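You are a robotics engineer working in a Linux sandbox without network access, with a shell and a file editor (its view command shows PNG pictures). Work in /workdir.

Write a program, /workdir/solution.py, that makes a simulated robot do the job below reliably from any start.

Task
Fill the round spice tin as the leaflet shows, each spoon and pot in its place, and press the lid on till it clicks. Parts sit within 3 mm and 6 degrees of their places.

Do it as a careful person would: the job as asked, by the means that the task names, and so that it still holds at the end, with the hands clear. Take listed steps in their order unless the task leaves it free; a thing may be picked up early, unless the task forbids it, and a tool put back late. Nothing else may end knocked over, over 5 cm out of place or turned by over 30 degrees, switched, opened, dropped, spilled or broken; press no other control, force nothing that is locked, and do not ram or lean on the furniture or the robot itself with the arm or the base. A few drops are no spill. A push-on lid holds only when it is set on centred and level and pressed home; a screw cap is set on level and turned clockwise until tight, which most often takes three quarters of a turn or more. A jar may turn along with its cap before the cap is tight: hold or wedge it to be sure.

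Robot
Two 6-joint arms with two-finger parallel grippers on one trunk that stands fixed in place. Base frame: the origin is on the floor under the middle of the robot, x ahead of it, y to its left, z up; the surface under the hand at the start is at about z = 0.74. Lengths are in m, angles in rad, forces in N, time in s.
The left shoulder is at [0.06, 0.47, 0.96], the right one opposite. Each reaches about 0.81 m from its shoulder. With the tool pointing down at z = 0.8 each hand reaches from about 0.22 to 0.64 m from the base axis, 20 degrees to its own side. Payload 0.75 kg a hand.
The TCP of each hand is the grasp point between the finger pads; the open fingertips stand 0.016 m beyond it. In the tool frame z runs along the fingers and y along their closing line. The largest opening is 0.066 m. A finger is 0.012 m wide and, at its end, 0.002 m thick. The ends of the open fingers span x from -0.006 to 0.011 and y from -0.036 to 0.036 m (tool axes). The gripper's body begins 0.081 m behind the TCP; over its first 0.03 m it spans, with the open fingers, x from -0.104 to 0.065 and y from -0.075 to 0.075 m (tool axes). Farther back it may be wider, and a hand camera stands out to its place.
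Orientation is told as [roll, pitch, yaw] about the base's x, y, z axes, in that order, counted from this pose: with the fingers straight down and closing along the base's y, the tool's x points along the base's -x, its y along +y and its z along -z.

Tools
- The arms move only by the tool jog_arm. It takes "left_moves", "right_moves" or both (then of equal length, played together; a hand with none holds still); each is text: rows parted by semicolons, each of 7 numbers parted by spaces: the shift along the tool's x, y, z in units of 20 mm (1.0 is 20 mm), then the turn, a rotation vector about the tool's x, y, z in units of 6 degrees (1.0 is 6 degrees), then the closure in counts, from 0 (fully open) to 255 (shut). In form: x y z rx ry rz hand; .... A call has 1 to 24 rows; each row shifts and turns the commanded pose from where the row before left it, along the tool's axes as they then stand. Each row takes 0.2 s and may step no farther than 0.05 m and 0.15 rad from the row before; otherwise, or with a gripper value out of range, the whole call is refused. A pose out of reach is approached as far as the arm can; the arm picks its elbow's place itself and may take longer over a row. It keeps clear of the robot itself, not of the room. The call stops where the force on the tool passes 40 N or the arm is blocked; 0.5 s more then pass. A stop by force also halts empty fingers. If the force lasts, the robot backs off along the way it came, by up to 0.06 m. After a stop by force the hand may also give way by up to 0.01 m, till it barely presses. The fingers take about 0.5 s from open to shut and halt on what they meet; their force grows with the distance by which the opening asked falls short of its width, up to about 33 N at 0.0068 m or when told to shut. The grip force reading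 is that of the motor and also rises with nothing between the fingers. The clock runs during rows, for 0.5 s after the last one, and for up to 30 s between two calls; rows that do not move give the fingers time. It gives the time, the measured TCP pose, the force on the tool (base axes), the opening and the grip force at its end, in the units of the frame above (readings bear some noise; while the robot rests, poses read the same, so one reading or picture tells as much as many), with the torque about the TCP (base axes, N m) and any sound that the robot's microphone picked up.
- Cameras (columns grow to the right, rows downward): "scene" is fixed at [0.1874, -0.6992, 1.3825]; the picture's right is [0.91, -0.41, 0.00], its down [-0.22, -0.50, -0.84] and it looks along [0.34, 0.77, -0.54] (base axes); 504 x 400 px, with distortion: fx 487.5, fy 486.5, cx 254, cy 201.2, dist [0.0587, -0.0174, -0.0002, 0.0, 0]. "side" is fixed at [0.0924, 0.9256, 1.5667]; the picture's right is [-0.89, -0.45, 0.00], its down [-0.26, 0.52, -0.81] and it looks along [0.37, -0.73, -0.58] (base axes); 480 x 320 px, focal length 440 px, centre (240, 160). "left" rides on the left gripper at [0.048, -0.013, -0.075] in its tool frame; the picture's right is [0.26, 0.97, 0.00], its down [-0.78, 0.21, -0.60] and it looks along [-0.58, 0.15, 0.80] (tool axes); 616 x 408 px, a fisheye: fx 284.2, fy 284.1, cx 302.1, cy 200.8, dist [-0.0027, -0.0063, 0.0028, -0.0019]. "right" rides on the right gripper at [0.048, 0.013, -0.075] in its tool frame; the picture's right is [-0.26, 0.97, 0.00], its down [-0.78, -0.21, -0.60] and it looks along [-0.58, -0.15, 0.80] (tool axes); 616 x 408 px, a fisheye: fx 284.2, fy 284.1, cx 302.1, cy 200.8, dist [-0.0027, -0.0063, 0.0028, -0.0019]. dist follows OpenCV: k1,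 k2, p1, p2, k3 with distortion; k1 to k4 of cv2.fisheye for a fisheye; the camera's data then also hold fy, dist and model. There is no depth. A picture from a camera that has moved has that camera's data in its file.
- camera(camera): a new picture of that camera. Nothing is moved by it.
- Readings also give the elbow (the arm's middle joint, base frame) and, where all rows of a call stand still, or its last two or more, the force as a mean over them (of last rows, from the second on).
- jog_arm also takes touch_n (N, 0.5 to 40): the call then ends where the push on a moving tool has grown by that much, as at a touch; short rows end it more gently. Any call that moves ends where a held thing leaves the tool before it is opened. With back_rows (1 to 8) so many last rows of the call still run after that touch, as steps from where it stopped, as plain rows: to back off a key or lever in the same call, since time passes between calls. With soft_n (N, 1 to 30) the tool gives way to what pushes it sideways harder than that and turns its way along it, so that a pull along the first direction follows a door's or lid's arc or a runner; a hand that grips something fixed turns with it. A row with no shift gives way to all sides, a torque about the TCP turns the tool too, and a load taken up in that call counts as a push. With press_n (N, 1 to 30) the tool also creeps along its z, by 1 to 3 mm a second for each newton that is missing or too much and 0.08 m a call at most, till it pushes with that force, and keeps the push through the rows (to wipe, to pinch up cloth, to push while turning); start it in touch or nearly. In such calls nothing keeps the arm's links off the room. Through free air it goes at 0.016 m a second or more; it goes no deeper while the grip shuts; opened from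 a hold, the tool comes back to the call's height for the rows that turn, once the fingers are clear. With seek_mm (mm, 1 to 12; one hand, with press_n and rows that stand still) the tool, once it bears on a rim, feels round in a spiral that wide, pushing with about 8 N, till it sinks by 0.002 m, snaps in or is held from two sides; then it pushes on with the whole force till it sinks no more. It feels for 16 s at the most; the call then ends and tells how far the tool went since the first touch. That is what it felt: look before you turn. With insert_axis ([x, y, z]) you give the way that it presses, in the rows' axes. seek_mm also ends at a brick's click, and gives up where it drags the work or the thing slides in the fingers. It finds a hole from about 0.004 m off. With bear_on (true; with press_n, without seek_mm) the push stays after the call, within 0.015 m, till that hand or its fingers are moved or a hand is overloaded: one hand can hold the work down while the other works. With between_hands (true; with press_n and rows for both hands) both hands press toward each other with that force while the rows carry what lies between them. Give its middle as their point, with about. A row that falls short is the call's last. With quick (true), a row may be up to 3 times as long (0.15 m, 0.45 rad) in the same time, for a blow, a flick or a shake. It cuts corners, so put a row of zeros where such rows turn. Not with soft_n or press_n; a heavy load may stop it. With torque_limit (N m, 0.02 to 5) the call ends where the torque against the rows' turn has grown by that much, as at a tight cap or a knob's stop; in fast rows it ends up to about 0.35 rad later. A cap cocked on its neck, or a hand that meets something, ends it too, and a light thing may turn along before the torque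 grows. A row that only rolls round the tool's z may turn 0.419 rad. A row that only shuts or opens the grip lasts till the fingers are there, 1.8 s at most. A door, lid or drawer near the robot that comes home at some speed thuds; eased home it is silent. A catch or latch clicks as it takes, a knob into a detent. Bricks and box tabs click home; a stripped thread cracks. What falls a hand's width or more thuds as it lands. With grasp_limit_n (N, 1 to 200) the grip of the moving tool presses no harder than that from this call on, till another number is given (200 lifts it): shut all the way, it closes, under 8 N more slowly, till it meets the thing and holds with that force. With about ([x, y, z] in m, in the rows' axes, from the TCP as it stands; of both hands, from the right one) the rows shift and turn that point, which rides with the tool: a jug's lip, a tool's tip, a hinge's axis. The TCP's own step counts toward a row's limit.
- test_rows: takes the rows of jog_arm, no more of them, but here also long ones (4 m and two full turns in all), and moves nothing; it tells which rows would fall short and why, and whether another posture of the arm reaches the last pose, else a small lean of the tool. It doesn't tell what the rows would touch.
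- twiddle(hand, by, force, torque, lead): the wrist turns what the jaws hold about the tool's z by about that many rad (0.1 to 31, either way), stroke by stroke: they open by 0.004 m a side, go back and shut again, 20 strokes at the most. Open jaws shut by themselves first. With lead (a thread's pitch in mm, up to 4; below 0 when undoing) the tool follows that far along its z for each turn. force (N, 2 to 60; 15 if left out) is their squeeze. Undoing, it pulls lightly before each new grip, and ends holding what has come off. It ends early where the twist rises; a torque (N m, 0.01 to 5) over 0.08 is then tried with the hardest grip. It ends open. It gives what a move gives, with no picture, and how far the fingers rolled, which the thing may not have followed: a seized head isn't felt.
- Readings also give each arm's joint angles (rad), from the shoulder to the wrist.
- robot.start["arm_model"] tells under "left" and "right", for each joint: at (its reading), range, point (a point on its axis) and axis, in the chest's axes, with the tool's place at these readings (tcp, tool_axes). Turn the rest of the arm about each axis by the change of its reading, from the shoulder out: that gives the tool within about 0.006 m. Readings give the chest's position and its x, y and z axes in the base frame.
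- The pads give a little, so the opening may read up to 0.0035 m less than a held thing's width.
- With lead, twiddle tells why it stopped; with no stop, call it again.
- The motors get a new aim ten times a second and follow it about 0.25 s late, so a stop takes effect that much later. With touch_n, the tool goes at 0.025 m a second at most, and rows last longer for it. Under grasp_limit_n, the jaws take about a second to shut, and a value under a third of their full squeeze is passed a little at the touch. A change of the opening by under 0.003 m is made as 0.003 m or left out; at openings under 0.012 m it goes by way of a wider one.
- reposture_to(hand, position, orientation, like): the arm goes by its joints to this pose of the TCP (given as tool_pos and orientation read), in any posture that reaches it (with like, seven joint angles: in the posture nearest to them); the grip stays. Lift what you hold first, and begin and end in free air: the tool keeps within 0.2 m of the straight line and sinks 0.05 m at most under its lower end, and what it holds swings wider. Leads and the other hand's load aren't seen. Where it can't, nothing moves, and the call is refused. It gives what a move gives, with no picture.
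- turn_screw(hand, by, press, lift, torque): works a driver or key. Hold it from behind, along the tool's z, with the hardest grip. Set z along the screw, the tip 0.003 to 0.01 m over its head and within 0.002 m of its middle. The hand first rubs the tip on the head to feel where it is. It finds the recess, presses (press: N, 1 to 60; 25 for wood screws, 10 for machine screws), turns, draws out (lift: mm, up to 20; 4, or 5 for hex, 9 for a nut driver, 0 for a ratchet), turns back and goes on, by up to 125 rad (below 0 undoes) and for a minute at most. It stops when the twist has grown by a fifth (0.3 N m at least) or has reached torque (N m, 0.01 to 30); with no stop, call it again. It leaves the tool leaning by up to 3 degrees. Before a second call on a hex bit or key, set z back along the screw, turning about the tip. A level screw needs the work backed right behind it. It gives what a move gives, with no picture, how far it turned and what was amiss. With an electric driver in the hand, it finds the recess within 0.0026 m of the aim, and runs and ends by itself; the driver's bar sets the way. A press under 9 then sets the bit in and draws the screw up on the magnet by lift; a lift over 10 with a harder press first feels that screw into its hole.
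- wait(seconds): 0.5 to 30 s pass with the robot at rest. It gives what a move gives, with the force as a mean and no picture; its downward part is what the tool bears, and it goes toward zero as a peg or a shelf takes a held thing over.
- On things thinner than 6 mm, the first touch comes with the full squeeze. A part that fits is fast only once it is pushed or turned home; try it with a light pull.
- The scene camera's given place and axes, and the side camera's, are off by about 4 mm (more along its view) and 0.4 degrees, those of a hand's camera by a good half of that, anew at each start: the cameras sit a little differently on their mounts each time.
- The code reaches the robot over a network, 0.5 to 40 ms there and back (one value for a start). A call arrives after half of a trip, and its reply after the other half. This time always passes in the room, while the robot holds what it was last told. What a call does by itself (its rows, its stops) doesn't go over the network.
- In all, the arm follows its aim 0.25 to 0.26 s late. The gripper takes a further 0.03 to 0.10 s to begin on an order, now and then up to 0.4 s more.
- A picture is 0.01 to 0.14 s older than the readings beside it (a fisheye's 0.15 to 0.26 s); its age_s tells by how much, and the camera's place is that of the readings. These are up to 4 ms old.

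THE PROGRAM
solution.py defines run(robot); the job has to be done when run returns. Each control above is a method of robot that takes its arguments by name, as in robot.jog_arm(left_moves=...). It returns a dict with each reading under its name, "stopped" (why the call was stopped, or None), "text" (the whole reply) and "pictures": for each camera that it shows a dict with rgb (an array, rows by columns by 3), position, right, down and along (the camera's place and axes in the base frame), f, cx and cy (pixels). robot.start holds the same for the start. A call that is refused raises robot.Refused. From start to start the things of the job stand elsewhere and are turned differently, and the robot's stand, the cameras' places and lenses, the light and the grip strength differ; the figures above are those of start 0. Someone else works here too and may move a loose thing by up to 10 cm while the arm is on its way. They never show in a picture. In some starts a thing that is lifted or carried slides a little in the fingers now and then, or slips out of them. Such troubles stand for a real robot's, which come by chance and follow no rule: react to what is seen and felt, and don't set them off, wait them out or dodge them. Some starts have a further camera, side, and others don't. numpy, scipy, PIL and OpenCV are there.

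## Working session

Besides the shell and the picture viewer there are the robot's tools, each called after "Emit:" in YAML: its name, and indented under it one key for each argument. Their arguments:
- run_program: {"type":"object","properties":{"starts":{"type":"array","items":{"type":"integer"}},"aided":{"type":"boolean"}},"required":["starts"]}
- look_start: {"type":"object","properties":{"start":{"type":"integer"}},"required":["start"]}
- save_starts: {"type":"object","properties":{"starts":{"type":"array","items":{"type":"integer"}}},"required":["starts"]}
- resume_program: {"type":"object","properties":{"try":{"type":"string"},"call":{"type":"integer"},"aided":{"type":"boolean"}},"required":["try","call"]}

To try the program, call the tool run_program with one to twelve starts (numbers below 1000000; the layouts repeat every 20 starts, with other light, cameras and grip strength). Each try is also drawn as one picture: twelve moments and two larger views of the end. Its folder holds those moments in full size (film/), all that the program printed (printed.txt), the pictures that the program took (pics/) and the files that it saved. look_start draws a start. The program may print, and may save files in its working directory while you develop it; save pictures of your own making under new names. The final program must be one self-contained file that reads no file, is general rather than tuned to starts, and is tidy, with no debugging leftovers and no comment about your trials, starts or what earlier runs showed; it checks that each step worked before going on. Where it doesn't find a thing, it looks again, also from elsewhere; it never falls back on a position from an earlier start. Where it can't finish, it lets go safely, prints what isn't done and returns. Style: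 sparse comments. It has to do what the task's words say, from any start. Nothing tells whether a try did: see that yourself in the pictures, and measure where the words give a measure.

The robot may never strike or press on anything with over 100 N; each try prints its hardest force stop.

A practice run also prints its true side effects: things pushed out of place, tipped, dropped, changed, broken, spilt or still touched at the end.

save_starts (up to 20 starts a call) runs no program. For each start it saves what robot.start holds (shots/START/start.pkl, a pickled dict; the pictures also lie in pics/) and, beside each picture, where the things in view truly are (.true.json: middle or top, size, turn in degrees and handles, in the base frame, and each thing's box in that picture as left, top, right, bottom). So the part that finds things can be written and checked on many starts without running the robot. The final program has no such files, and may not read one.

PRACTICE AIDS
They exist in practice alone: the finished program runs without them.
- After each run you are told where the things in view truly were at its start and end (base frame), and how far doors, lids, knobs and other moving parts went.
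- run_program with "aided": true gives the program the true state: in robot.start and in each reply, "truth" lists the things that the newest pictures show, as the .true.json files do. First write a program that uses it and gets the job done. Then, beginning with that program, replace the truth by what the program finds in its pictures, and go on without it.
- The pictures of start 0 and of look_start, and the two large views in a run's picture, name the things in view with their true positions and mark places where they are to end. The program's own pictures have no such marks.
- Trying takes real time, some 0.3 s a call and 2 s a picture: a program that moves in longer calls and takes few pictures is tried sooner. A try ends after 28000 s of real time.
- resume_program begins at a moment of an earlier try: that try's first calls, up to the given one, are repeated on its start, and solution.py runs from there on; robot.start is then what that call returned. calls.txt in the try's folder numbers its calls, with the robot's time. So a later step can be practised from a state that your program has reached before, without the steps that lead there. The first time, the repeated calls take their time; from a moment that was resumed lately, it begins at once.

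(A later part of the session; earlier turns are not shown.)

```bash
cd /workdir; ls; ls runs; wc -l src/*.py ex6.py; cat mk.sh ex6.py src/dev_head.py
```

```text
D9.pkl
__pycache__
an10.py
an11.py
an12.py
an13.py
an14.py
an2.py
an20.py
an21.py
an22.py
an23.py
an24.py
an25.py
an26.py
an27.py
an28.py
an29.py
an3.py
an30.py
an31.py
an32.py
an33.py
an4.py
an5.py
an6.py
an7.py
an8.py
an9.py
cal.pkl
cal.py
cal2.pkl
cal2.py
cal3.py
ex1.py
ex2.py
ex3.py
ex4.py
ex5.py
ex6.py
ex_base.py
fing.py
fit1.pkl
fit1.py
geo.py
geom.py
geom2.py
geom3.py
geom4.py
geom5.py
kin.py
lab.py
lv.py
mk.sh
pics
reach.py
runs
shots
show.py
solution.py
src
start0
tm.py
truth.py
v
002_start15
003_start0
004_start0
004_start3
004_start5
005_start0
005_start3
005_start5
005_start7
006_start0
007_start0
008_start0
008_start3
009_start0
009_start5
009_start9
010_start0
011_start0
012_start0
012_start3
013_start0
013_start3
   85 src/a_geom.py
  219 src/b_arm.py
  231 src/c_view.py
  101 src/d_things.py
   11 src/dev_head.py
  177 src/e_things.py
  113 src/f_plan.py
  224 src/g_job.py
   12 ex6.py
 1173 total
cat src/dev_head.py src/[a-y]_*.py "$@" > solution.py && python3 -m pyflakes solution.py 2>/dev/null; python3 -m py_compile solution.py
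def run(robot):
    robot=Spy(robot); j=Job(robot)
    try:
        j.wake(); j.calibrate(); j.survey()
        print([t.name for t in j.things if t.pose is None])
        for t in j.things[:-1]:
            for k in range(4):
                if t.seated: break
                j.step(t); print(t.name,t.seated,robot.n,round(robot.t))
        j.park(j.working)
    except Trouble as e: print(e)
    finally: dump()
import pickle as _pickle, time as _time
LOG=[]
def note(tag,**kw): LOG.append(dict(tag=tag,**{k:(dict(v.__dict__,_view=1,soft=None) if type(v).__name__=="View" else v) for k,v in kw.items()}))
class Spy:
    def __init__(s,r): s.r=r; s.start=r.start; s.Refused=r.Refused; s.n=0; s.t=0; note('start',r=dict(r.start))
    def __getattr__(s,k):
        f=getattr(s.r,k)
        def g(**kw):
            r=f(**kw); s.n+=1; s.t=r.get('time',s.t); note('call',name=k,kw=kw,r=dict(r),n=s.n); return r
        return g
def dump(): _pickle.dump(LOG,open('log.pkl','wb'))
```

```bash
cd /workdir; cat src/a_geom.py src/b_arm.py src/c_view.py
```

```text
import collections
import copy

import cv2
import numpy as np
from scipy.optimize import linear_sum_assignment

TABLE = 0.74
UP = np.array([0.0, 0.0, 1.0])
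DOWNWARD = np.diag([-1.0, 1.0, -1.0])
rad, deg, norm = np.radians, np.degrees, np.linalg.norm


class Trouble(Exception):
    """A step did not work out."""


# ---------------------------------------------------------------- geometry

def rot(v):
    return cv2.Rodrigues(np.array(v, float))[0]


def rotvec(R):
    return cv2.Rodrigues(np.ascontiguousarray(R))[0].ravel()


def unit(v):
    return v / (norm(v, axis=-1, keepdims=True) + 1e-12)


def wrap(a):
    return (a + np.pi) % (2 * np.pi) - np.pi


def heading(a):
    a = np.asarray(a, float)
    return np.stack([np.cos(a), np.sin(a), np.zeros_like(a)], -1)


def frame(p=(0, 0, 0), R=None):
    T = np.eye(4)
    T[:3, 3] = p
    if R is not None:
        T[:3, :3] = R
    return T


def upright(p, yaw=0.0):
    return frame(p, rot(yaw * UP))


def inv(T):
    return frame(-T[:3, :3].T @ T[:3, 3], T[:3, :3].T)


def apply(T, points):
    return np.asarray(points, float) @ T[:3, :3].T + T[:3, 3]


def shifted(T, d):
    return frame(T[:3, 3] + d, T[:3, :3])


def nudged(T, x):
    """T shifted by x[:3] and turned about its own origin by x[3:], both in world axes."""
    return frame(T[:3, 3] + x[:3], rot(x[3:]) @ T[:3, :3])


def gap(A, B):
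    """The nudge that takes A to B."""
    return np.r_[B[:3, 3] - A[:3, 3], rotvec(B[:3, :3] @ A[:3, :3].T)]


def yaw_of(T):
    return np.arctan2(T[1, 0], T[0, 0])


def lean_of(T):
    return np.arccos(np.clip(T[2, 2], -1, 1))


def hand_pose(p, azimuth, tilt=0.0):
    """Fingers closing level, pointing down and tilted outward toward the azimuth."""
    return frame(p, rot(azimuth * UP) @ rot([0, -tilt, 0]) @ DOWNWARD)


# ---------------------------------------------------------------- one arm

MAX_OPENING = 0.066
# A running joint trails its aim by a droop plus or minus its friction, rad.
DROOP = np.array([0, -25, -6, 0, -1, 0]) * 1e-3
FRICTION = np.array([3, 21, 8, 2, 4, 3.5]) * 1e-3
# Spread of the reading errors: base shift and turn, joint offsets, sag, tool shift and turn.
ERROR_SPREAD = np.r_[[0.008] * 3, [0.012] * 3, [0.04] * 6, [0.01] * 3, [0.002] * 3, [0.005] * 3]


class Arm:
    """Poses are true ones (readings corrected by the error model) unless named 'read'."""

    def __init__(self, robot, name):
        self.robot, self.name = robot, name
        start = robot.start
        model = start["arm_model"][name]
        points = np.array(model["point"])
        upper = points[3] - points[1]
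        self.shoulder = points[1] + start["chest position"]
        self.upper, self.fore = norm(upper), norm(points[5] - points[3])
        self.wrist = norm(model["tcp"] - points[5])
        self.bend = np.arctan2(norm(upper[:2]), upper[2]) - model["at"][1]
        self.sign = np.sign(model["axis"][0][2])
        self.limits = np.delete(model["range"], 2, 0).T
        self.errors = np.zeros(len(ERROR_SPREAD))
        self.droop, self.way = DROOP.copy(), np.zeros(6)
        self.closure = 0
        self.take(start)
        self.command = self.read
        self.given_mount = inv(self.read) @ camera_pose(start["pictures"][name])
        self.mount, self.white = self.given_mount, None

    def take(self, reply):
        self.reply = reply
        roll, pitch, yaw = reply[self.name + "_orientation"]
        R = rot([0, 0, yaw]) @ rot([0, pitch, 0]) @ rot([roll, 0, 0]) @ DOWNWARD
        self.read = frame(reply[self.name + "_tool_pos"], R)
        self.q = self.joints_of(self.read)
        self.opening = reply[self.name + "_opening"]

    def links(self, q):
        """Elbow, wrist centre and tool pose of the ideal arm."""
        s = self.sign
        out = heading(s * q[0])
        a, b = q[1] + self.bend, q[1] + q[2]
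        elbow = self.shoulder + self.upper * (np.sin(a) * out + np.cos(a) * UP)
        wrist = elbow + self.fore * (np.sin(b) * out + np.cos(b) * UP)
        R = rot([0, 0, s * q[0]]) @ rot([0, b, 0]) @ rot([0, 0, s * q[3]]) @ rot([0, q[4], 0]) @ rot([0, 0, s * q[5]])
        return elbow, wrist, frame(wrist + self.wrist * R[:, 2], R)

    def joints_of(self, T):
        """Elbow-up joints of the ideal arm; past full stretch the elbow angle runs on below its range."""
        s = self.sign
        d = T[:3, 3] - self.wrist * T[:3, 2] - self.shoulder
        azimuth, reach = np.arctan2(d[1], d[0]), norm(d)
        c = (reach ** 2 - self.upper ** 2 - self.fore ** 2) / (2 * self.upper * self.fore)
        flex = np.arccos(np.clip(c, -1, 1))
        q1 = np.arctan2(norm(d[:2]), d[2]) - self.bend
        q1 -= np.arctan2(self.fore * np.sin(flex), self.upper + self.fore * np.cos(flex))
        M = (rot([0, 0, azimuth]) @ rot([0, q1 + flex + self.bend, 0])).T @ T[:3, :3]
        return np.array([s * azimuth, q1, flex + self.bend - 10 * max(c - 1, 0), s * np.arctan2(M[1, 2], M[0, 2]),
                         np.arccos(np.clip(M[2, 2], -1, 1)), s * np.arctan2(M[2, 1], -M[2, 0])])

    def joint_errors(self, q, e):
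        a, b = np.sin(q[1] + self.bend), np.sin(q[1] + q[2])
        c = np.sin(q[1] + q[2] + q[4])
        return e[6:12] + np.array([0, e[12] * (a + b - 1.5), e[13] * (b - 1), 0, e[14] * c, 0])

    @staticmethod
    def end_errors(e):
        return nudged(np.eye(4), e[:6]), nudged(np.eye(4), e[15:])

    def pose_at(self, q, errors=None):
        e = self.errors if errors is None else errors
        base, tool = self.end_errors(e)
        pivot = frame(self.shoulder)
        return pivot @ base @ inv(pivot) @ self.links(q + self.joint_errors(q, e))[2] @ tool

    def joints_for(self, T):
        base, tool = self.end_errors(self.errors)
        pivot = frame(self.shoulder)
        q = self.joints_of(pivot @ inv(base) @ inv(pivot) @ T @ inv(tool))
        return q - self.joint_errors(q - self.joint_errors(q, self.errors), self.errors)

    @property
    def pose(self):
        return self.pose_at(self.q)

    def slack(self, T):
        """How far (rad) the tightest joint stays from its end, from full stretch and from a straight wrist."""
        q = self.joints_for(T)
        room = np.minimum(q - self.limits[0], self.limits[1] - q)
        return min(room[1] - 0.012, (q[2] - self.bend - 0.1) / 3, (q[4] - 0.12) / 2, 2.2 - abs(q[3]), room[[0, 2, 4, 5]].min() - 0.1)

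    def send(self, aims, **options):
        """Plays the joint aims, a row each."""
        rows = []
        for q in aims:
            q = np.clip(q, self.limits[0] + 0.003, self.limits[1] - 0.003)
            q[2] = max(q[2], self.bend + 0.05)
            step = gap(self.command, self.links(q)[2])
            parts = int(max(norm(step[:3]) / 0.048, norm(step[3:]) / 0.145)) + 1
            for _ in range(parts):
                back = self.command[:3, :3].T
                values = np.r_[back @ step[:3] / 0.02, back @ step[3:] / rad(6)] / parts
                rows.append(" ".join("%.5f" % v for v in values) + " %d" % self.closure)
                self.command = nudged(self.command, step / parts)
        for i in range(0, len(rows), 24):
            self.take(self.robot.jog_arm(**{self.name + "_moves": ";".join(rows[i:i + 24])}, **options))
            if self.reply["stopped"] or "out of reach" in self.reply["text"]:
                self.command = self.read
                raise Trouble("the %s arm was stopped: %s" % (self.name, self.reply["stopped"] or "out of reach"))

    def run_joints(self, path, learn=True, **options):
        """Follows the path, leading each joint by its friction; joints that need not move keep their aim."""
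        aim, before, aims = self.joints_of(self.command), self.q, []
        moved = np.zeros(6, bool)
        for after in path:
            moving = np.abs(after - before) > 3e-4
            self.way = np.where(moving, np.sign(after - before), self.way)
            lead = self.droop + self.way * FRICTION
            if not aims and len(path) > 2:
                aims.append(np.where(moving, before + lead, aim))
            aim, before = np.where(moving, after + lead, aim), np.where(moving, after, before)
            aims.append(aim)
            moved |= moving
        self.send(aims + [aim], **options)
        if learn:
            self.droop += 0.5 * moved * np.clip(path[-1] - self.q, -0.02, 0.02)

    def move(self, *poses, speed=0.15, learn=True):
        """Straight lines through the poses."""
        path, here = [], self.pose
        for T in poses:
            if self.slack(T) < -0.03:
                raise Trouble("a pose is out of the %s arm's reach" % self.name)
            step = gap(here, T)
            turn = np.abs(self.joints_for(T) - self.joints_for(here)).max()
            n = int(max(norm(step[:3]) / (0.2 * speed), norm(step[3:]) / (0.8 * speed), turn / 0.12)) + 1
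            path += [self.joints_for(nudged(here, step * s)) for s in easing(n + (n > 2))]
            here = T
        self.run_joints(np.array(path), learn)

    def swing(self, *poses):
        """By the joints through the poses, for the way through free air; the shoulder makes up for any sag on the way."""
        corners = np.array([self.q] + [self.joints_for(T) for T in poses])
        rows = np.cumsum(np.r_[0, (np.abs(np.diff(corners, axis=0)) / [0.06, 0.06, 0.08, 0.12, 0.12, 0.12]).max(1) + 0.5])
        steps = rows[-1] * easing(int(rows[-1]) + 2)
        path = np.array([np.interp(steps, rows, joint) for joint in corners.T]).T
        for q, height in zip(path, np.interp(steps, rows, [self.pose_at(q)[2, 3] for q in corners])):
            p = self.pose_at(q)[:3, 3]
            q[1] -= max(height - p[2], 0) / norm(p[:2] - self.shoulder[:2])
        self.run_joints(path)

    def settle(self, T, point=(0, 0, 0), within=0.0005, height=0.0015, turn=rad(1), tries=8):
        """Brings a point that rides with the tool to where it lies at pose T, with as few joints as will do."""
        at = frame(point)
        scale = np.array([within, within, height, turn, turn, turn])
        for _ in range(tries):
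            here = self.pose @ at
            miss = gap(here, T @ at) / scale
            if max(norm(miss[:2]), abs(miss[2]), norm(miss[3:])) < 1:
                return True
            J = np.array([gap(here, self.pose_at(self.q + d) @ at) for d in np.eye(6) * 1e-4]).T * 1e4 / scale[:, None]
            for free in ([3], [4], [3, 4], [3, 4, 5], [0, 3, 4, 5], [2, 3, 4, 5], [0, 2, 3, 4, 5], list(range(6))):
                step = np.zeros(6)
                step[free] = np.linalg.lstsq(J[:, free], miss, rcond=None)[0]
                left = J @ step - miss
                if max(norm(left[:2]) / 0.6, abs(left[2]) / 0.85, norm(left[3:]) / 0.85) < 1:
                    break
            self.run_joints([self.q + step])
        return False

    def grip(self, opening, rows=2, **options):
        self.closure = int(round(255 * np.clip(1 - opening / MAX_OPENING, 0, 1)))
        self.send([self.joints_of(self.command)] * rows, **options)
        return self.opening

    def anchor(self, T):
        """A move through free air that also tells where the commanded pose stands."""
        R = T[:3, :3] @ DOWNWARD
        angles = [np.arctan2(R[2, 1], R[2, 2]), -np.arcsin(R[2, 0]), np.arctan2(R[1, 0], R[0, 0])]
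        like = np.insert(self.joints_of(T), 2, 0)
        self.take(self.robot.reposture_to(hand=self.name, position=T[:3, 3].tolist(),
                                          orientation=[float(a) for a in angles], like=like.tolist()))
        self.command = T

    def raised(self, T, z):
        """T lifted to this height at least, and drawn in as far as the reach asks for."""
        T, inward = shifted(T, max(z - T[2, 3], 0) * UP), -heading(self.bearing(T[:3, 3]))
        return next((U for U in (shifted(T, d * inward) for d in np.arange(0, 0.08, 0.004)) if self.slack(U) > 0), T)

    def viewpoint(self, point, azimuth, tilt, distance, bearing=rad(18)):
        """The pose that shows the point at this distance, the bearing ahead of the fingers' line."""
        T = hand_pose(np.zeros(3), azimuth, tilt)
        sight = self.mount[:3, 3] * [1, 0, 1] + distance * np.array([-np.sin(bearing), 0, np.cos(bearing)])
        return shifted(T, point - apply(T, sight))

    def bearing(self, point):
        return np.arctan2(point[1] - self.shoulder[1], point[0] - self.shoulder[0])

    def look(self):
        self.take(self.robot.wait(seconds=0.5))
        picture = self.robot.camera(camera=self.name)["pictures"][self.name]
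        q = self.joints_of(camera_pose(picture) @ inv(self.given_mount))
        return View(picture, self.pose_at(q), self.mount, self.opening, q, self.white)


def easing(n):
    s = np.arange(1, n + 1) / n
    return 0.5 * s + 0.5 * np.sin(s * np.pi / 2)


def camera_pose(picture):
    u, _, v = np.linalg.svd(np.array([picture["right"], picture["down"], picture["along"]], float).T)
    return frame(picture["position"], u @ v)


# ---------------------------------------------------------------- pictures

# A finger's outline as the camera sees it, from its inner face: outer edge, the two tip corners, inner edge.
FINGER_OUTLINE = np.array([[12.8, 11.4, -4.7], [9.7, 0.25, 15.3], [-0.4, 0.05, 15.3], [-9.3, 2.5, -9.7]]) * 1e-3
FINGER_ROOT = np.array([[22, 3, -30], [22, 27, -22], [-30, 6, -68], [22, 40, -68], [22, 3, -68]]) * 1e-3


class View:
    """A fisheye picture of a hand camera with the true pose that it was taken from."""

    def __init__(self, picture, tool, mount, opening, q, white):
        self.rgb = picture["rgb"]
        self.soft = cv2.GaussianBlur(self.rgb.astype(np.float32), (0, 0), 0.7)
        self.focal = np.array([picture["f"], picture["fy"]])
        self.centre = np.array([picture["cx"], picture["cy"]])
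        self.dist = np.r_[np.array(picture["dist"])[::-1], 1.0]
        self.tool, self.mount, self.opening, self.q = tool, mount, opening, q
        self.screens, self.white = [], white
        self.free = np.zeros(self.rgb.shape[:2], np.uint8)
        self.free[4:-4, 4:-4] = 1
        self.free &= cv2.circle(np.zeros_like(self.free), tuple(int(c) for c in self.centre), 300, 1, -1)
        corners = np.vstack([FINGER_OUTLINE, FINGER_ROOT]) + [0, opening / 2, 0]
        cloud = np.linspace(corners[:, None], corners[None], 6).reshape(-1, 3)
        for side in (1, -1):
            hull = cv2.convexHull(self.project(apply(tool, cloud * [1, side, 1])).round().astype(np.int32))
            cv2.polylines(cv2.fillConvexPoly(self.free, hull, 0), [hull], True, 0, 7)

    @property
    def pose(self):
        return self.tool @ self.mount

    @property
    def eye(self):
        return self.pose[:3, 3]

    def project(self, points):
        c = apply(inv(self.pose), points)
        r = np.hypot(c[..., 0], c[..., 1]) + 1e-12
        angle = np.minimum(np.arctan2(r, c[..., 2]), 1.4)
        return self.centre + self.focal * c[..., :2] * (angle * np.polyval(self.dist, angle ** 2) / r)[..., None]

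    def rays(self, pixels):
        xy = (np.asarray(pixels, float) - self.centre) / self.focal
        r = angle = norm(xy, axis=-1, keepdims=True)
        for _ in range(4):
            angle = r / np.polyval(self.dist, angle ** 2)
        return np.concatenate([unit(xy) * np.sin(angle), np.cos(angle)], -1) @ self.pose[:3, :3].T

    def on_plane(self, pixels, z):
        d = self.rays(pixels)
        return self.eye + d * ((z - self.eye[2]) / d[..., 2:])

    def sample(self, pixels, image=None, how=cv2.INTER_LINEAR):
        image = self.soft if image is None else image
        flat = pixels.reshape(-1, pixels.shape[-2], 2).astype(np.float32)
        return cv2.remap(image, flat, None, how).reshape(pixels.shape[:-1] + image.shape[2:])

    def sees(self, points):
        """Which points are in the picture and not behind a finger or a screen (an upright cylinder)."""
        seen = self.sample(self.project(points), self.free, cv2.INTER_NEAREST) > 0
        d = self.eye - points
        for top, radius in self.screens:
            share = ((top[:2] - points[..., :2]) * d[..., :2]).sum(-1) / ((d[..., :2] ** 2).sum(-1) + 1e-12)
            rise = (top[2] - points[..., 2]) / np.maximum(d[..., 2], 1e-6)
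            nearest = points + d * np.clip(share, 0, np.clip(rise, 0, 1))[..., None]
            seen &= (rise < 0.01) | (norm(nearest[..., :2] - top[:2], axis=-1) > radius)
        return seen

    def plan(self, T, half, step):
        """The picture laid onto the xy plane of frame T: colours and the mask of what is seen."""
        points = grid(T, half, step)
        return self.sample(self.project(points)), self.sees(points)

    def trace(self, points, along, response, reach):
        """Seeks each model point's edge across its line: the normals, offsets (px) and strengths."""
        at = self.project(points)
        tangent = unit(self.project(points + 1e-4 * along) - at)
        normal = np.c_[-tangent[:, 1], tangent[:, 0]]
        steps = np.arange(-2 * int(reach + 2), 2 * int(reach + 2) + 1) / 2
        score = response(self.sample(at[:, None] + steps[:, None] * normal[:, None]))
        steps = steps[4:-4]
        best = (score * (1 - 0.3 * (steps / reach) ** 2)).argmax(1).clip(1, len(steps) - 2)
        a, b, c = (score[np.arange(len(at)), best + i] for i in (-1, 0, 1))
        offset = steps[best] + 0.25 * np.clip((c - a) / np.maximum(2 * b - a - c, 1e-6), -1, 1)
        return normal, offset, b * (b >= np.maximum(a, c))


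def grid(T, half, step):
    s = step * np.arange(-round(half / step), round(half / step) + 1)
    return apply(T, np.stack(np.meshgrid(s, s, [0.0], indexing="ij"), -1)[:, :, 0])


# Responses to colour profiles across an edge, sampled each half pixel; over 1 counts as an edge.
def shade(rgb):
    return np.log(rgb.mean(-1) + 12)


def brass(rgb):
    return (rgb[..., :2].min(-1) - rgb[..., 2]) / (rgb[..., :2].mean(-1) + 15)


def rise(p):
    return p[:, 6:-2] - p[:, 2:-6]


def brighter(profile):
    return rise(shade(profile)) / 0.15


def ridge(profile):
    p = shade(profile)
    return (p[:, 4:-4] - (p[:, 8:] + p[:, :-8]) / 2) / 0.035


def any_edge(profile):
    return norm(rise(np.log(profile + 12)), axis=-1) / 0.11


def leaves_brass(profile):
    tint = brass(profile)
    fades = np.clip((tint[:, :-8] - tint[:, 8:] - 0.04) / 0.06, 0, 1)
    return fades * norm(rise(profile), axis=-1) / (profile.mean((1, 2))[:, None] + 12) / 0.1


def dark_line(profile):
    return -ridge(profile)


def leaves(colour):
    def response(profile):
        d = norm(profile - colour, axis=-1) / (norm(colour) + 20)
        return rise(d) * (d[:, :-8] < 0.6 * d[:, 8:]) / 0.05
    return response


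def segment(a, b, n):
    a, b = np.array(a, float), np.array(b, float)
    return a + (b - a) * (np.arange(n)[:, None] + 0.5) / n, np.tile(unit(b - a), (n, 1))


def circle(centre, radius, n=48):
    """Points and tangents; seen from above, profiles cross it outward."""
    a = np.arange(n) * 2 * np.pi / n
    return centre + np.reshape(radius, (-1, 1)) * heading(a), heading(a + np.pi / 2)


def arc(eye, radius, z, near, n=48):
    """The part of a circle about z that lies on the eye's side of the cylinder, or the other part."""
    points, along = circle(z * UP, radius, n)
    keep = (points[:, :2] @ eye[:2] > radius ** 2) == near
    return points[keep], along[keep]


def flanks(eye, radius, z):
    """The two side edges of a body that is round about z."""
    radius, z = (np.tile(v, 2) for v in np.broadcast_arrays(radius, z))
    side = np.repeat([1, -1], len(z) // 2)
    angle = np.arctan2(eye[1], eye[0]) + side * np.arccos(np.clip(radius / norm(eye[:2]), 0, 1))
    return radius[:, None] * heading(angle) + z[:, None] * UP, side[:, None] * UP


def shell(eye, centre, axes, n=40):
    """The outline of the +y half of an ellipsoid."""
    e = (eye - centre) / axes
    u = unit(np.cross(UP, e))
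    v = np.cross(unit(e), u)
    a = np.arange(n)[:, None] * 2 * np.pi / n
    back = e / (e @ e) + np.sqrt(max(1 - 1 / (e @ e), 0)) * (u * np.cos(a) + v * np.sin(a))
    rim = np.c_[np.cos(a), 0 * a, np.sign(-e[1]) * np.sin(a)]
    keep = np.r_[back[:, 1] > 0, (rim @ e > 1) == (e[1] > 0)]
    along = np.vstack([v * np.cos(a) - u * np.sin(a), np.roll(rim, -1, 0) - np.roll(rim, 1, 0)])
    return centre + axes * np.vstack([back, rim])[keep], unit(axes * along[keep])


class Fit:
    """Pulls a thing's outline onto the edges in the views.

    outline(eye) gives (points, tangents, response) lists in the thing's own frame. spread tells how far the pose
    may shift along the axes and turn about them at the pivot. share is the part of the visible outline that was met.
    """

    def __init__(self, views, outline, pose, spread, reaches=(8, 5, 3, 2), pivot=(0, 0, 0), axes=np.eye(3), masked=True):
        self.pose, self.pivot, self.masked = pose, frame(pivot), masked
        both = np.kron(np.eye(2), axes)
        prior = both @ np.diag(1 / np.square(spread)) @ both.T
        for reach in reaches:
            rows = np.vstack([self.measure(view, *part, reach)
                              for view in views for part in outline(apply(inv(self.pose), view.eye))])
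            J, offset, strong = rows[:, :6], rows[:, 6], rows[:, 7] > 1
            step, so_far = np.zeros(6), gap(pose @ self.pivot, self.pose @ self.pivot)
            for scale in np.geomspace(reach, max(reach / 4, 0.6), 6):
                w = strong / (1 + ((offset - J @ step) / scale) ** 2) ** 2
                self.weight = J.T @ (w[:, None] * J)
                step = np.linalg.solve(self.weight + prior, J.T @ (w * offset) - prior @ so_far)
            self.pose = nudged(self.pose @ self.pivot, step) @ inv(self.pivot)
            self.count = int((strong & (np.abs(offset - J @ step) < 0.9)).sum())
            self.share = self.count / max(len(rows), 1)
            self.merit = ((strong * np.exp(-2 * (offset - J @ step) ** 2)).sum() - 0.3 * so_far @ prior @ so_far) / max(len(rows), 1)

    def measure(self, view, points, along, response, reach):
        points, along = apply(self.pose, points), along @ self.pose[:3, :3].T
        if self.masked and len(points):
            seen = view.sees(points)
            points, along = points[seen], along[seen]
        if not len(points):
            return np.zeros((0, 8))
        normal, offset, strength = view.trace(points, along, response, reach)
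        slope = ((view.project(points[:, None] + 1e-5 * np.eye(3)) - view.project(points)[:, None]) * normal[:, None]).sum(-1) * 1e5
        return np.c_[slope, np.cross(points - (self.pose @ self.pivot)[:3, 3], slope), offset, strength]


def roundness(rgb, seen, radius, width=1.0):
    """For each spot of a plan, how well the edges around it follow a circle of this radius (px): 1 at most."""
    colour = cv2.GaussianBlur(np.log(rgb + 12), (0, 0), 0.6)
    slope = np.gradient(colour, axis=0) + 1j * np.gradient(colour, axis=1)
    field = (slope ** 2).mean(-1) / ((np.abs(slope) ** 2).mean(-1) + 0.015 ** 2) * seen
    s = np.arange(-int(radius + 2 * width), int(radius + 2 * width) + 1)
    spot = s[:, None] + 1j * s
    band = np.exp(-0.5 * ((np.abs(spot) - radius) / width) ** 2)
    mask = band / band.sum() * np.exp(2j * np.angle(spot))
    total = lambda image, kernel: cv2.filter2D(image.astype(np.float32), -1, kernel, borderType=cv2.BORDER_CONSTANT)
    return (total(field.real, mask.real) + total(field.imag, mask.imag)) / np.maximum(total(seen, band / band.sum()), 0.7)


def peaks(score, apart, count):
    """Indices of the highest maxima of a map."""
    top = score >= cv2.dilate(score, np.ones((2 * apart + 1,) * 2, np.uint8))
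    spots = np.argwhere(top & (score > 0))
    return [tuple(s) for s in spots[np.argsort(-score[tuple(spots.T)])][:count]]
```

```bash
cd /workdir; cat src/d_things.py src/e_things.py src/f_plan.py
```

```text
# ---------------------------------------------------------------- the tin (frame on the table under its middle)

TIN_RADIUS, TIN_HEIGHT, FLOOR = 0.1, 0.041, 0.003
RING_PITCH, RING_RADIUS, RING_HEIGHT = 0.0646, 0.0276, 0.0146
RINGS = np.vstack([np.zeros(3), RING_PITCH * heading(rad(60) * np.arange(6))])
SOCKETS, SOCKET_HEIGHT = 0.0783 * heading(rad([-90, -30])), 0.022


def over_wall(points, eye):
    """Which points in the tin are seen over its wall."""
    crossing = points + (eye - points) * ((TIN_HEIGHT - points[:, 2:]) / (eye[2] - points[:, 2:]))
    return norm(crossing[:, :2], axis=1) < TIN_RADIUS - 0.003


def tin_outline(eye):
    points, along = (np.vstack(part) for part in zip(*(circle(ring + RING_HEIGHT * UP, RING_RADIUS, 36) for ring in RINGS)))
    seen = over_wall(points, eye)
    rim = circle(TIN_HEIGHT * UP, TIN_RADIUS, 120)[0]
    near = rim[:, :2] @ eye[:2] > TIN_RADIUS ** 2
    return [(points[seen], along[seen], ridge), (*circle(TIN_HEIGHT * UP, TIN_RADIUS - 0.0015 * near, 120), any_edge)]


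def socket_tints(view, tin):
    """How much brass shows in each of the six gaps between the rings, from the first socket's on."""
    patch = np.vstack([circle(np.zeros(3), r, 12)[0] for r in (0.003, 0.006)])
    tints = np.full(6, np.nan)
    for k in range(6):
        points = apply(upright(np.zeros(3), rad(60) * k), SOCKETS[0] + SOCKET_HEIGHT * UP + patch)
        if over_wall(points, apply(inv(tin), view.eye)).all() and view.sees(apply(tin, points)).all():
            tints[k] = brass(view.sample(view.project(apply(tin, points)))).mean()
    return tints


def floor_colour(view, tin):
    points = apply(tin, np.vstack([circle(ring + FLOOR * UP, 0.015, 12)[0] for ring in RINGS]))
    return np.median(view.sample(view.project(points))[view.sees(points)], 0)


def sixth_turn(T, k):
    return T @ upright(np.zeros(3), rad(60) * k)


def turned_like(T, other):
    return sixth_turn(T, round(wrap(yaw_of(other) - yaw_of(T)) / rad(60)))


def find_tin(view, middle, half=0.3):
    """The empty tin, as it lies from this view."""
    step = 0.0015
    level = frame(np.r_[middle[:2], TABLE + RING_HEIGHT])
    rings, points = roundness(*view.plan(level, half, step), RING_RADIUS / step, 1.5), grid(level, half, step)
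    yaws = rad(np.arange(0, 60, 3))
    scores = [sum(np.roll(rings, (-ring[:2] / step).round().astype(int), (0, 1)) for ring in apply(upright(np.zeros(3), yaw), RINGS))
              for yaw in yaws]
    best, turn = np.max(scores, 0), yaws[np.argmax(scores, 0)]
    fits = [Fit([view], tin_outline, upright(points[s] - RING_HEIGHT * UP, turn[s]), [0.02] * 3 + [0.1] * 3, (8, 6, 4, 3, 2, 2))
            for s in peaks(best, 10, 4)]
    fits = [f for f in fits if f.share > 0.55 and f.count > 130]
    return max(fits, key=lambda f: f.share) if fits else None


# ---------------------------------------------------------------- calibration

def fit_mount(views):
    """The camera's place on the hand, from the open fingers, which stay dark while the background changes."""
    view = copy.copy(views[0])
    view.tool, view.soft = np.eye(4), np.max([v.soft for v in views], 0)
    outline = []
    for side in (1, -1):
        corners = (FINGER_OUTLINE + [0, view.opening / 2, 0]) * [1, side, 1]
        for a, b in zip(corners, corners[1:]):
            points, along = segment(a + 0.12 * (b - a), b + 0.12 * (a - b), 12)
            outline.append((points, side * along, brighter))
    fit = Fit([view], lambda eye: outline, np.eye(4), [0.003] * 3 + [0.004] * 3, (20, 14, 8, 4, 2), masked=False)
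    if fit.share < 0.6:
        raise Trouble("the fingers were not seen")
    return inv(fit.pose) @ view.mount


def fit_errors(arms, sights, tin):
    """The arms' reading errors and the tin's pose from sights: (arm, view, the tin's fit)."""
    n = len(ERROR_SPREAD)
    noise = np.array([np.hypot([0.0005] * 3 + [0.002] * 3, np.diag(np.linalg.inv(fit.weight)) ** 0.5) for _, _, fit in sights])

    def misses(x):
        goal = nudged(tin, np.r_[x[-3:-1], 0, 0, 0, x[-1]])
        errors = {arm: x[n * i:n * i + n] for i, arm in enumerate(arms)}
        return np.array([gap(goal, arm.pose_at(view.q, errors[arm]) @ inv(view.tool) @ fit.pose) for arm, view, fit in sights]) / noise

    spread = np.r_[np.tile(ERROR_SPREAD, len(arms)), 0.1, 0.1, 0.5]
    x = np.r_[np.concatenate([arm.errors for arm in arms]), 0, 0, 0]
    J = np.array([(misses(x + d) - misses(x)).ravel() for d in np.diag(spread) * 1e-3]).T * 1e3
    for scale in (100, 10, 3, 2, 2):
        r = misses(x).ravel()
        w = 1 / (1 + (r / scale) ** 2)
        x = x - spread * np.linalg.solve(J.T @ (w[:, None] * J) + np.eye(len(x)), J.T @ (w * r) + x / spread)
    for i, arm in enumerate(arms):
        arm.errors = x[n * i:n * i + n]
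    return nudged(tin, np.r_[x[-3:-1], 0, 0, 0, x[-1]]), misses(x)


# ---------------------------------------------------------------- pots, spoons and lid

# How far a fit may shift and turn: a standing thing, and a held one (along the fingers' lean, their closing line and up).
STANDING = np.array([0.006, 0.006, 0.002, 0.02, 0.02, 0.5])
HELD = np.array([0.004, 0.001, 0.004, 0.03, 0.12, 0.5])
ANY_TURN, HELD_TURN = rad(np.arange(0, 360, 45)), rad([0, -35, 35, -70, 70])
STEP = 0.0012


class Thing:
    """Its frame lies under its middle, z up; place is that frame's goal in the tin.

    solids are cylinders (x, y, radius, top), the last of them opaque. entry is the height over its goal at which it
    begins to go in, drop the one at which it is let go. likeness maps, over a plane, how much each spot looks like the thing's place.
    """

    round = True

    def __init__(self, name, place):
        self.name, self.place = name, place
        self.pose, self.seated = None, False

    @property
    def grip_point(self):
        return self.grip_height * UP

    def start(self, view, pose):
        return pose

    def fit(self, view, poses, spread, turns=ANY_TURN, axes=np.eye(3)):
        """The best fit from the first of these guesses that leads to a good one, or None."""
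        fits = []
        for pose in poses:
            starts = [self.start(view, pose)] if self.round else [pose @ upright(np.zeros(3), turn) for turn in turns]
            fits += [Fit([view], self.outline(view, T), T, spread, self.reaches, self.grip_point, axes) for T in starts]
            best = max(fits, key=lambda f: f.merit * (f.count > self.least_count))
            if best.share > self.good_share and best.count > self.least_count:
                break
        note('fit', name=self.name, v=view, T=best.pose, share=best.share, count=best.count, n=len(fits), guess=poses[0])
        return best if best.share > self.least_share and best.count > self.least_count else None

    @staticmethod
    def assign(things, spots, views):
        """A pose or None for each of these things of one kind."""
        found, thing = [], things[0]
        for _, T in spots[:len(things) + 3]:
            nearest = sorted(views, key=lambda view: norm(view.eye - T[:3, 3]) + (not view.sees(apply(T, [thing.grip_point]))[0]))
            fits = sorted(filter(None, (thing.fit(view, [T], STANDING) for view in nearest[:3])), key=lambda f: -f.merit)
            if fits:
                found.append((sum(f.merit for f in fits), upright(np.r_[fits[0].pose[:2, 3], T[2, 3]], yaw_of(fits[0].pose))))
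        return [pose for _, pose in sorted(found, key=lambda item: -item[0])] + [None] * len(things)

    def sits(self, tin):
        miss = gap(tin @ self.place @ frame(self.grip_point / 2), self.pose @ frame(self.grip_point / 2))
        note('sits', name=self.name, miss=miss)
        return (norm(miss[:2]) < 0.003 and abs(miss[2]) < 0.004 and lean_of(self.pose) < rad(6)
                and (self.round or abs(miss[5]) < rad(4)))


class Pot(Thing):
    solids = [(0, 0, 0.0253, 0.054)]
    width, grip_height, entry, drop = 0.0506, 0.046, RING_HEIGHT - FLOOR, 0.001
    reaches, least_share, good_share, least_count, least_likeness = (5, 3, 2, 2), 0.5, 0.75, 30, 0.9

    def __init__(self, name, ring, tint):
        super().__init__(name + " pot", frame(RINGS[ring] + FLOOR * UP))
        self.tint = np.array(tint)

    @staticmethod
    def tint_at(view, pose):
        """Logarithms of red over green, blue over green and green of the spice."""
        points = apply(pose, np.vstack([circle(0.054 * UP, r, 16)[0] for r in (0.004, 0.008, 0.012, 0.016)]))
        colour = np.median(view.sample(view.project(points))[view.sees(points)], 0)
        r, g, b = np.log((colour + 10) / (view.white + 10))
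        return np.array([r - g, b - g, g])

    def unlike(self, tint):
        return norm((tint - self.tint) / [0.08 + 0.1 * abs(self.tint[0]), 0.07 + 0.3 * abs(self.tint[1]), 0.25])

    @staticmethod
    def assign(things, spots, views):
        costs = np.full((len(things), len(spots) + len(things)), 4.0)
        for j, (score, T) in enumerate(spots):
            top = T[:3, 3] + 0.054 * UP
            tints = [Pot.tint_at(view, T) for view in views
                     if unit(view.eye - top)[2] > 0.6 and view.sees(circle(top, 0.02, 12)[0]).mean() > 0.5]
            costs[:, j] = [pot.unlike(np.median(tints, 0)) + 4 * max(1.3 - score, 0) if tints else 9 for pot in things]
        note('costs', costs=costs, spots=spots)
        return [spots[j][1] if j < len(spots) else None for j in linear_sum_assignment(costs)[1]]

    def outline(self, view, pose):
        return lambda eye: [(*circle(0.0538 * UP, 0.022), any_edge), (*circle(0.0538 * UP, 0.0253), any_edge)]

    def likeness(self, view, T, half):
        rgb, seen = view.plan(T @ frame(0.0538 * UP), half + 24 * STEP, STEP)
        score = roundness(rgb, seen, 0.022 / STEP, 0.8) + roundness(rgb, seen, 0.0253 / STEP, 0.8)
        return score[24:-24, 24:-24], cv2.blur(seen.astype(np.float32), (43, 43))[24:-24, 24:-24] > 0.75

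    def start(self, view, pose):
        score = self.likeness(view, pose, 10 * STEP)[0]
        return frame(grid(pose, 10 * STEP, STEP).reshape(-1, 3)[score.argmax()], pose[:3, :3])


class Spoon(Thing):
    """Its bowl is wide along x and opens toward -y."""

    round = False
    solids = [(-0.006, -0.0008, 0.004, 0.059), (0.006, -0.0008, 0.004, 0.059), (0, 0, 0.005, 0.062)]
    width, thickness, grip_height, entry, drop = 0.02, 0.009, 0.051, SOCKET_HEIGHT - FLOOR, 0.004
    reaches, least_share, good_share, least_count, least_likeness = (14, 8, 4, 2, 2), 0.45, 0.7, 16, 0.15

    def __init__(self, socket):
        super().__init__("spoon", frame(SOCKETS[socket] + FLOOR * UP))

    def outline(self, view, pose):
        centre, axes = np.array([0, -0.0033, 0.051]), np.array([0.00965, 0.0077, 0.00965])
        sunk = TABLE + 0.026 - pose[2, 3] if lean_of(pose) < 0.5 else 0
        z = np.arange(max(sunk, 0.002), 0.039, 0.002)

        def edges(eye):
            stem = [flanks(eye, np.interp(z, [0.027, 0.039], [0.0033, 0.00225]), z)] + [arc(eye, 0.003, 0, True, 12)] * int(sunk < 0.001)
            points, along = (np.vstack(part) for part in zip(*stem))
            e, d = (eye - centre) / axes, unit((points - eye) / axes)
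            clear = norm(e - (d @ e)[:, None] * d, axis=1) > 1.1
            return [(*shell(eye, centre, axes), leaves_brass), (points[clear], along[clear], leaves_brass)]
        return edges

    def likeness(self, view, T, half):
        rgb, seen = view.plan(T @ frame(self.grip_point), half, STEP)
        disc = cv2.getStructuringElement(cv2.MORPH_ELLIPSE, (21, 21))
        spots = cv2.morphologyEx(brass(rgb).clip(0).astype(np.float32), cv2.MORPH_TOPHAT, disc)
        return cv2.GaussianBlur(spots, (0, 0), 2.5), cv2.erode(seen.astype(np.uint8), disc) > 0


class Lid(Thing):
    solids = [(0, 0, 0.1035, 0.039), (0, 0, 0.014, 0.064)]
    width, grip_height, entry, drop = 0.0276, 0.056, 0.012, 0.002
    reaches, least_share, good_share, least_count, least_likeness = (12, 7, 4, 2, 2), 0.4, 0.58, 50, 0.5

    def __init__(self):
        super().__init__("lid", frame(0.034 * UP))

    def outline(self, view, pose):
        return self.edges

    @staticmethod
    def edges(eye):
        return [(*circle(0.039 * UP, 0.1027, 120), any_edge), (*circle(0.0045 * UP, 0.1035, 120), dark_line),
                (*flanks(eye, 0.0138, np.linspace(0.052, 0.061, 5)), any_edge),
                (*arc(eye, 0.0109, 0.039, True, 24), any_edge), (*arc(eye, 0.0134, 0.064, False, 24), any_edge)]

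    def likeness(self, view, T, half):
        plans = [view.plan(T @ frame(z * UP), half, STEP) for z in (0.0045, 0.039)]
        score = sum(roundness(rgb, seen, 0.103 / STEP, 1.5) for rgb, seen in plans)
        return score, cv2.blur(plans[0][1].astype(np.float32), (171, 171)) > 0.55


def leaflet():
    """The parts in the leaflet's order."""
    return [Spoon(1), Spoon(0), Pot("salt", 0, (0.02, 0, 0.47)),
            Pot("cardamom", 3, (-0.21, -0.5, 0.03)), Pot("turmeric", 2, (0.27, -0.85, 0.15)), Pot("chilli", 1, (0.84, -0.12, -0.55)),
            Pot("coriander", 6, (0.14, -0.29, 0.17)), Pot("pepper", 5, (0.03, -0.04, -0.62)), Pot("cumin", 4, (0.26, -0.26, -0.44)), Lid()]


def spots_of(thing, views, count):
    """Where the views agree on a thing like this, standing on the table: (likeness, pose), best first."""
    area, half = frame([0.54, 0, TABLE + 0.008 * isinstance(thing, Spoon)]), 330 * STEP
    points, total, weight = grid(area, half, STEP), 0, 0
    for view in views:
        score, seen = thing.likeness(view, area, half)
        steep = seen & (norm(points[..., :2] - view.eye[:2], axis=-1) < 1.3 * (view.eye[2] - TABLE - 0.05))
        total = total + steep * cv2.dilate(score, np.ones((5, 5), np.uint8))
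        weight = weight + steep
    score = cv2.GaussianBlur((total / (weight + 0.5)).astype(np.float32), (0, 0), 1.5)
    return [(score[s], frame(points[s])) for s in peaks(score - thing.least_likeness, 15, count)]


# ---------------------------------------------------------------- choosing a grip

PAD = np.array([0.004, 0, 0.005])
GAPE, RELEASE = 0.01, 0.006
Plan = collections.namedtuple("Plan", "merit arm start end goal width keyed")


def box(xs, ys, zs):
    return np.stack(np.meshgrid(xs, ys, zs), -1).reshape(-1, 3)


def hand_points(opening):
    """The outside of fingers, rail, camera and body in the tool's frame."""
    fingers = [box(np.linspace(-0.0004 - 0.36 * d, 0.0097 + 0.16 * d, 3), side * (opening / 2 + np.array([0, 0.002 + 0.5 * d])), [0.0153 - d])
               for d in (0, 0.005, 0.01, 0.015, 0.02, 0.028, 0.036, 0.046, 0.058, 0.07) for side in (1, -1)]
    across = np.linspace(-1, 1, 5)
    return np.vstack(fingers + [box([-0.022, 0.022], np.linspace(-0.075, 0.075, 9), [-0.07, -0.105]),
                                box([0.04, 0.065], 0.03 * across, [-0.072, -0.086, -0.1]),
                                box([-0.104, -0.08, -0.055], 0.045 * across, [-0.093, -0.125]),
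                                box([-0.045, 0.045], 0.04 * across, [-0.12, -0.15, -0.18, -0.21])])


class Scene:
    """What the hand has to keep clear of. Beyond the ground that the job's things stand on, anything may stand."""

    def __init__(self, tin, things, ground):
        self.solids = [(inv(tin), TIN_RADIUS - 0.002, TIN_RADIUS, TIN_HEIGHT + 0.003), (inv(tin), -1, TIN_RADIUS, SOCKET_HEIGHT)]
        self.solids += [(inv(thing.pose @ frame([x, y, 0])), -1, radius, top)
                        for thing in things if thing.pose is not None for x, y, radius, top in thing.solids]
        hull = cv2.convexHull(np.array(ground, np.float32)[:, :2].copy())[:, 0]
        self.normals = unit((np.roll(hull, -1, 0) - hull) @ [[0, -1], [1, 0]])
        self.bounds = (self.normals * hull).sum(1)

    def clearance(self, points):
        least = points[:, 2].min() - TABLE
        for back, inner, outer, top in self.solids:
            p = apply(back, points)
            r = np.hypot(p[:, 0], p[:, 1])
            least = min(least, np.max([r - outer, inner - r, p[:, 2] - top, -p[:, 2]], 0).min())
        return least

    def trespass(self, points):
        outside = (points[:, :2] @ self.normals.T - self.bounds).max(1)
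        return np.minimum(outside, TABLE + 0.16 - points[:, 2]).clip(0).max()

    def merit(self, arm, T, hand):
        slack = min(arm.slack(T), arm.slack(shifted(T, 0.035 * UP)))
        if slack < 0.012:
            return -np.inf
        points = apply(T, hand)
        clearance = self.clearance(points)
        if clearance < -0.002:
            return -np.inf
        aside = abs(wrap(azimuth_of(T) - arm.bearing(T[:3, 3])))
        return (-np.exp(-clearance / 0.004) * 3 - np.exp(-slack / 0.04) * 2.5 - self.trespass(points) / 0.03
                - 0.05 * aside - 3 * max(aside - rad(110), 0))


def azimuth_of(T):
    return np.arctan2(-T[0, 1], T[1, 1])


def tilt_of(T):
    return np.arctan2(T[:3, 2] @ heading(azimuth_of(T)), -T[2, 2])


def carry_path(arm, start, end, height):
    """From over the start to over the end, in an arc about the shoulder."""
    ends = []
    for T in (arm.raised(start, height), arm.raised(end, height)):
        bearing = arm.bearing(T[:3, 3])
        ends.append([bearing, norm(T[:2, 3] - arm.shoulder[:2]), T[2, 3], wrap(azimuth_of(T) - bearing), tilt_of(T)])
    return [arm.raised(hand_pose(np.r_[arm.shoulder[:2], z] + reach * heading(bearing), bearing + aside, tilt), z)
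            for bearing, reach, z, aside, tilt in np.linspace(*ends, 9)]


def passable(arm, path):
    return min(arm.slack(T) for T in path) > 0 and np.abs(np.diff([arm.joints_for(T) for T in path], axis=0)).max() < 0.7


def best_grip(arms, scene, thing, goal, keyed):
    """The arm and its poses at the thing and at the goal. keyed: the thing's turn about its axis matters."""
    width, options = thing.thickness if keyed else thing.width, []
    wide, narrow = hand_points(width + GAPE), hand_points(width + RELEASE)
    release = shifted(goal, thing.drop * UP)
    azimuths = rad([0, 180] if keyed else np.arange(0, 360, 10))
    for arm in arms:
        for tilt in rad(np.arange(0, 64, 4)):
            grips = [hand_pose(thing.grip_point, azimuth, tilt) @ frame(-PAD) for azimuth in azimuths]
            here = [scene.merit(arm, thing.pose @ grip, wide) for grip in grips]
            if max(here) > -np.inf:
                there = [scene.merit(arm, release @ grip, narrow) for grip in grips]
                options += [(a + b - 0.6 * tilt ** 2, arm, thing.pose @ grips[i], release @ grips[j])
                            for i, a in enumerate(here) for j, b in enumerate(there) if a + b > -np.inf and (i == j or not keyed)]
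    for merit, arm, start, end in sorted(options, key=lambda option: -option[0])[:300]:
        if passable(arm, carry_path(arm, start, end, start[2, 3] + 0.08)):
            note('plan', name=thing.name, h=arm.name, merit=merit, start=start, end=end)
            return Plan(merit, arm, start, end, goal, width, keyed)
    return None


def hand_for(plan, held, goal):
    """The hand's pose that has the held thing's foot at the goal, as upright as the reach allows."""
    yaw = yaw_of(goal) if plan.keyed else yaw_of(plan.end @ held)
    turn = gap(plan.end, upright(goal[:3, 3], yaw) @ inv(held))[3:]
    for share in (1, 0.7, 0.4, 0):
        R = rot(share * turn) @ plan.end[:3, :3]
        T = frame(goal[:3, 3] - R @ held[:3, 3], R)
        if plan.arm.slack(T) > 0.01:
            return T
    raise Trouble("the place is out of reach")
```

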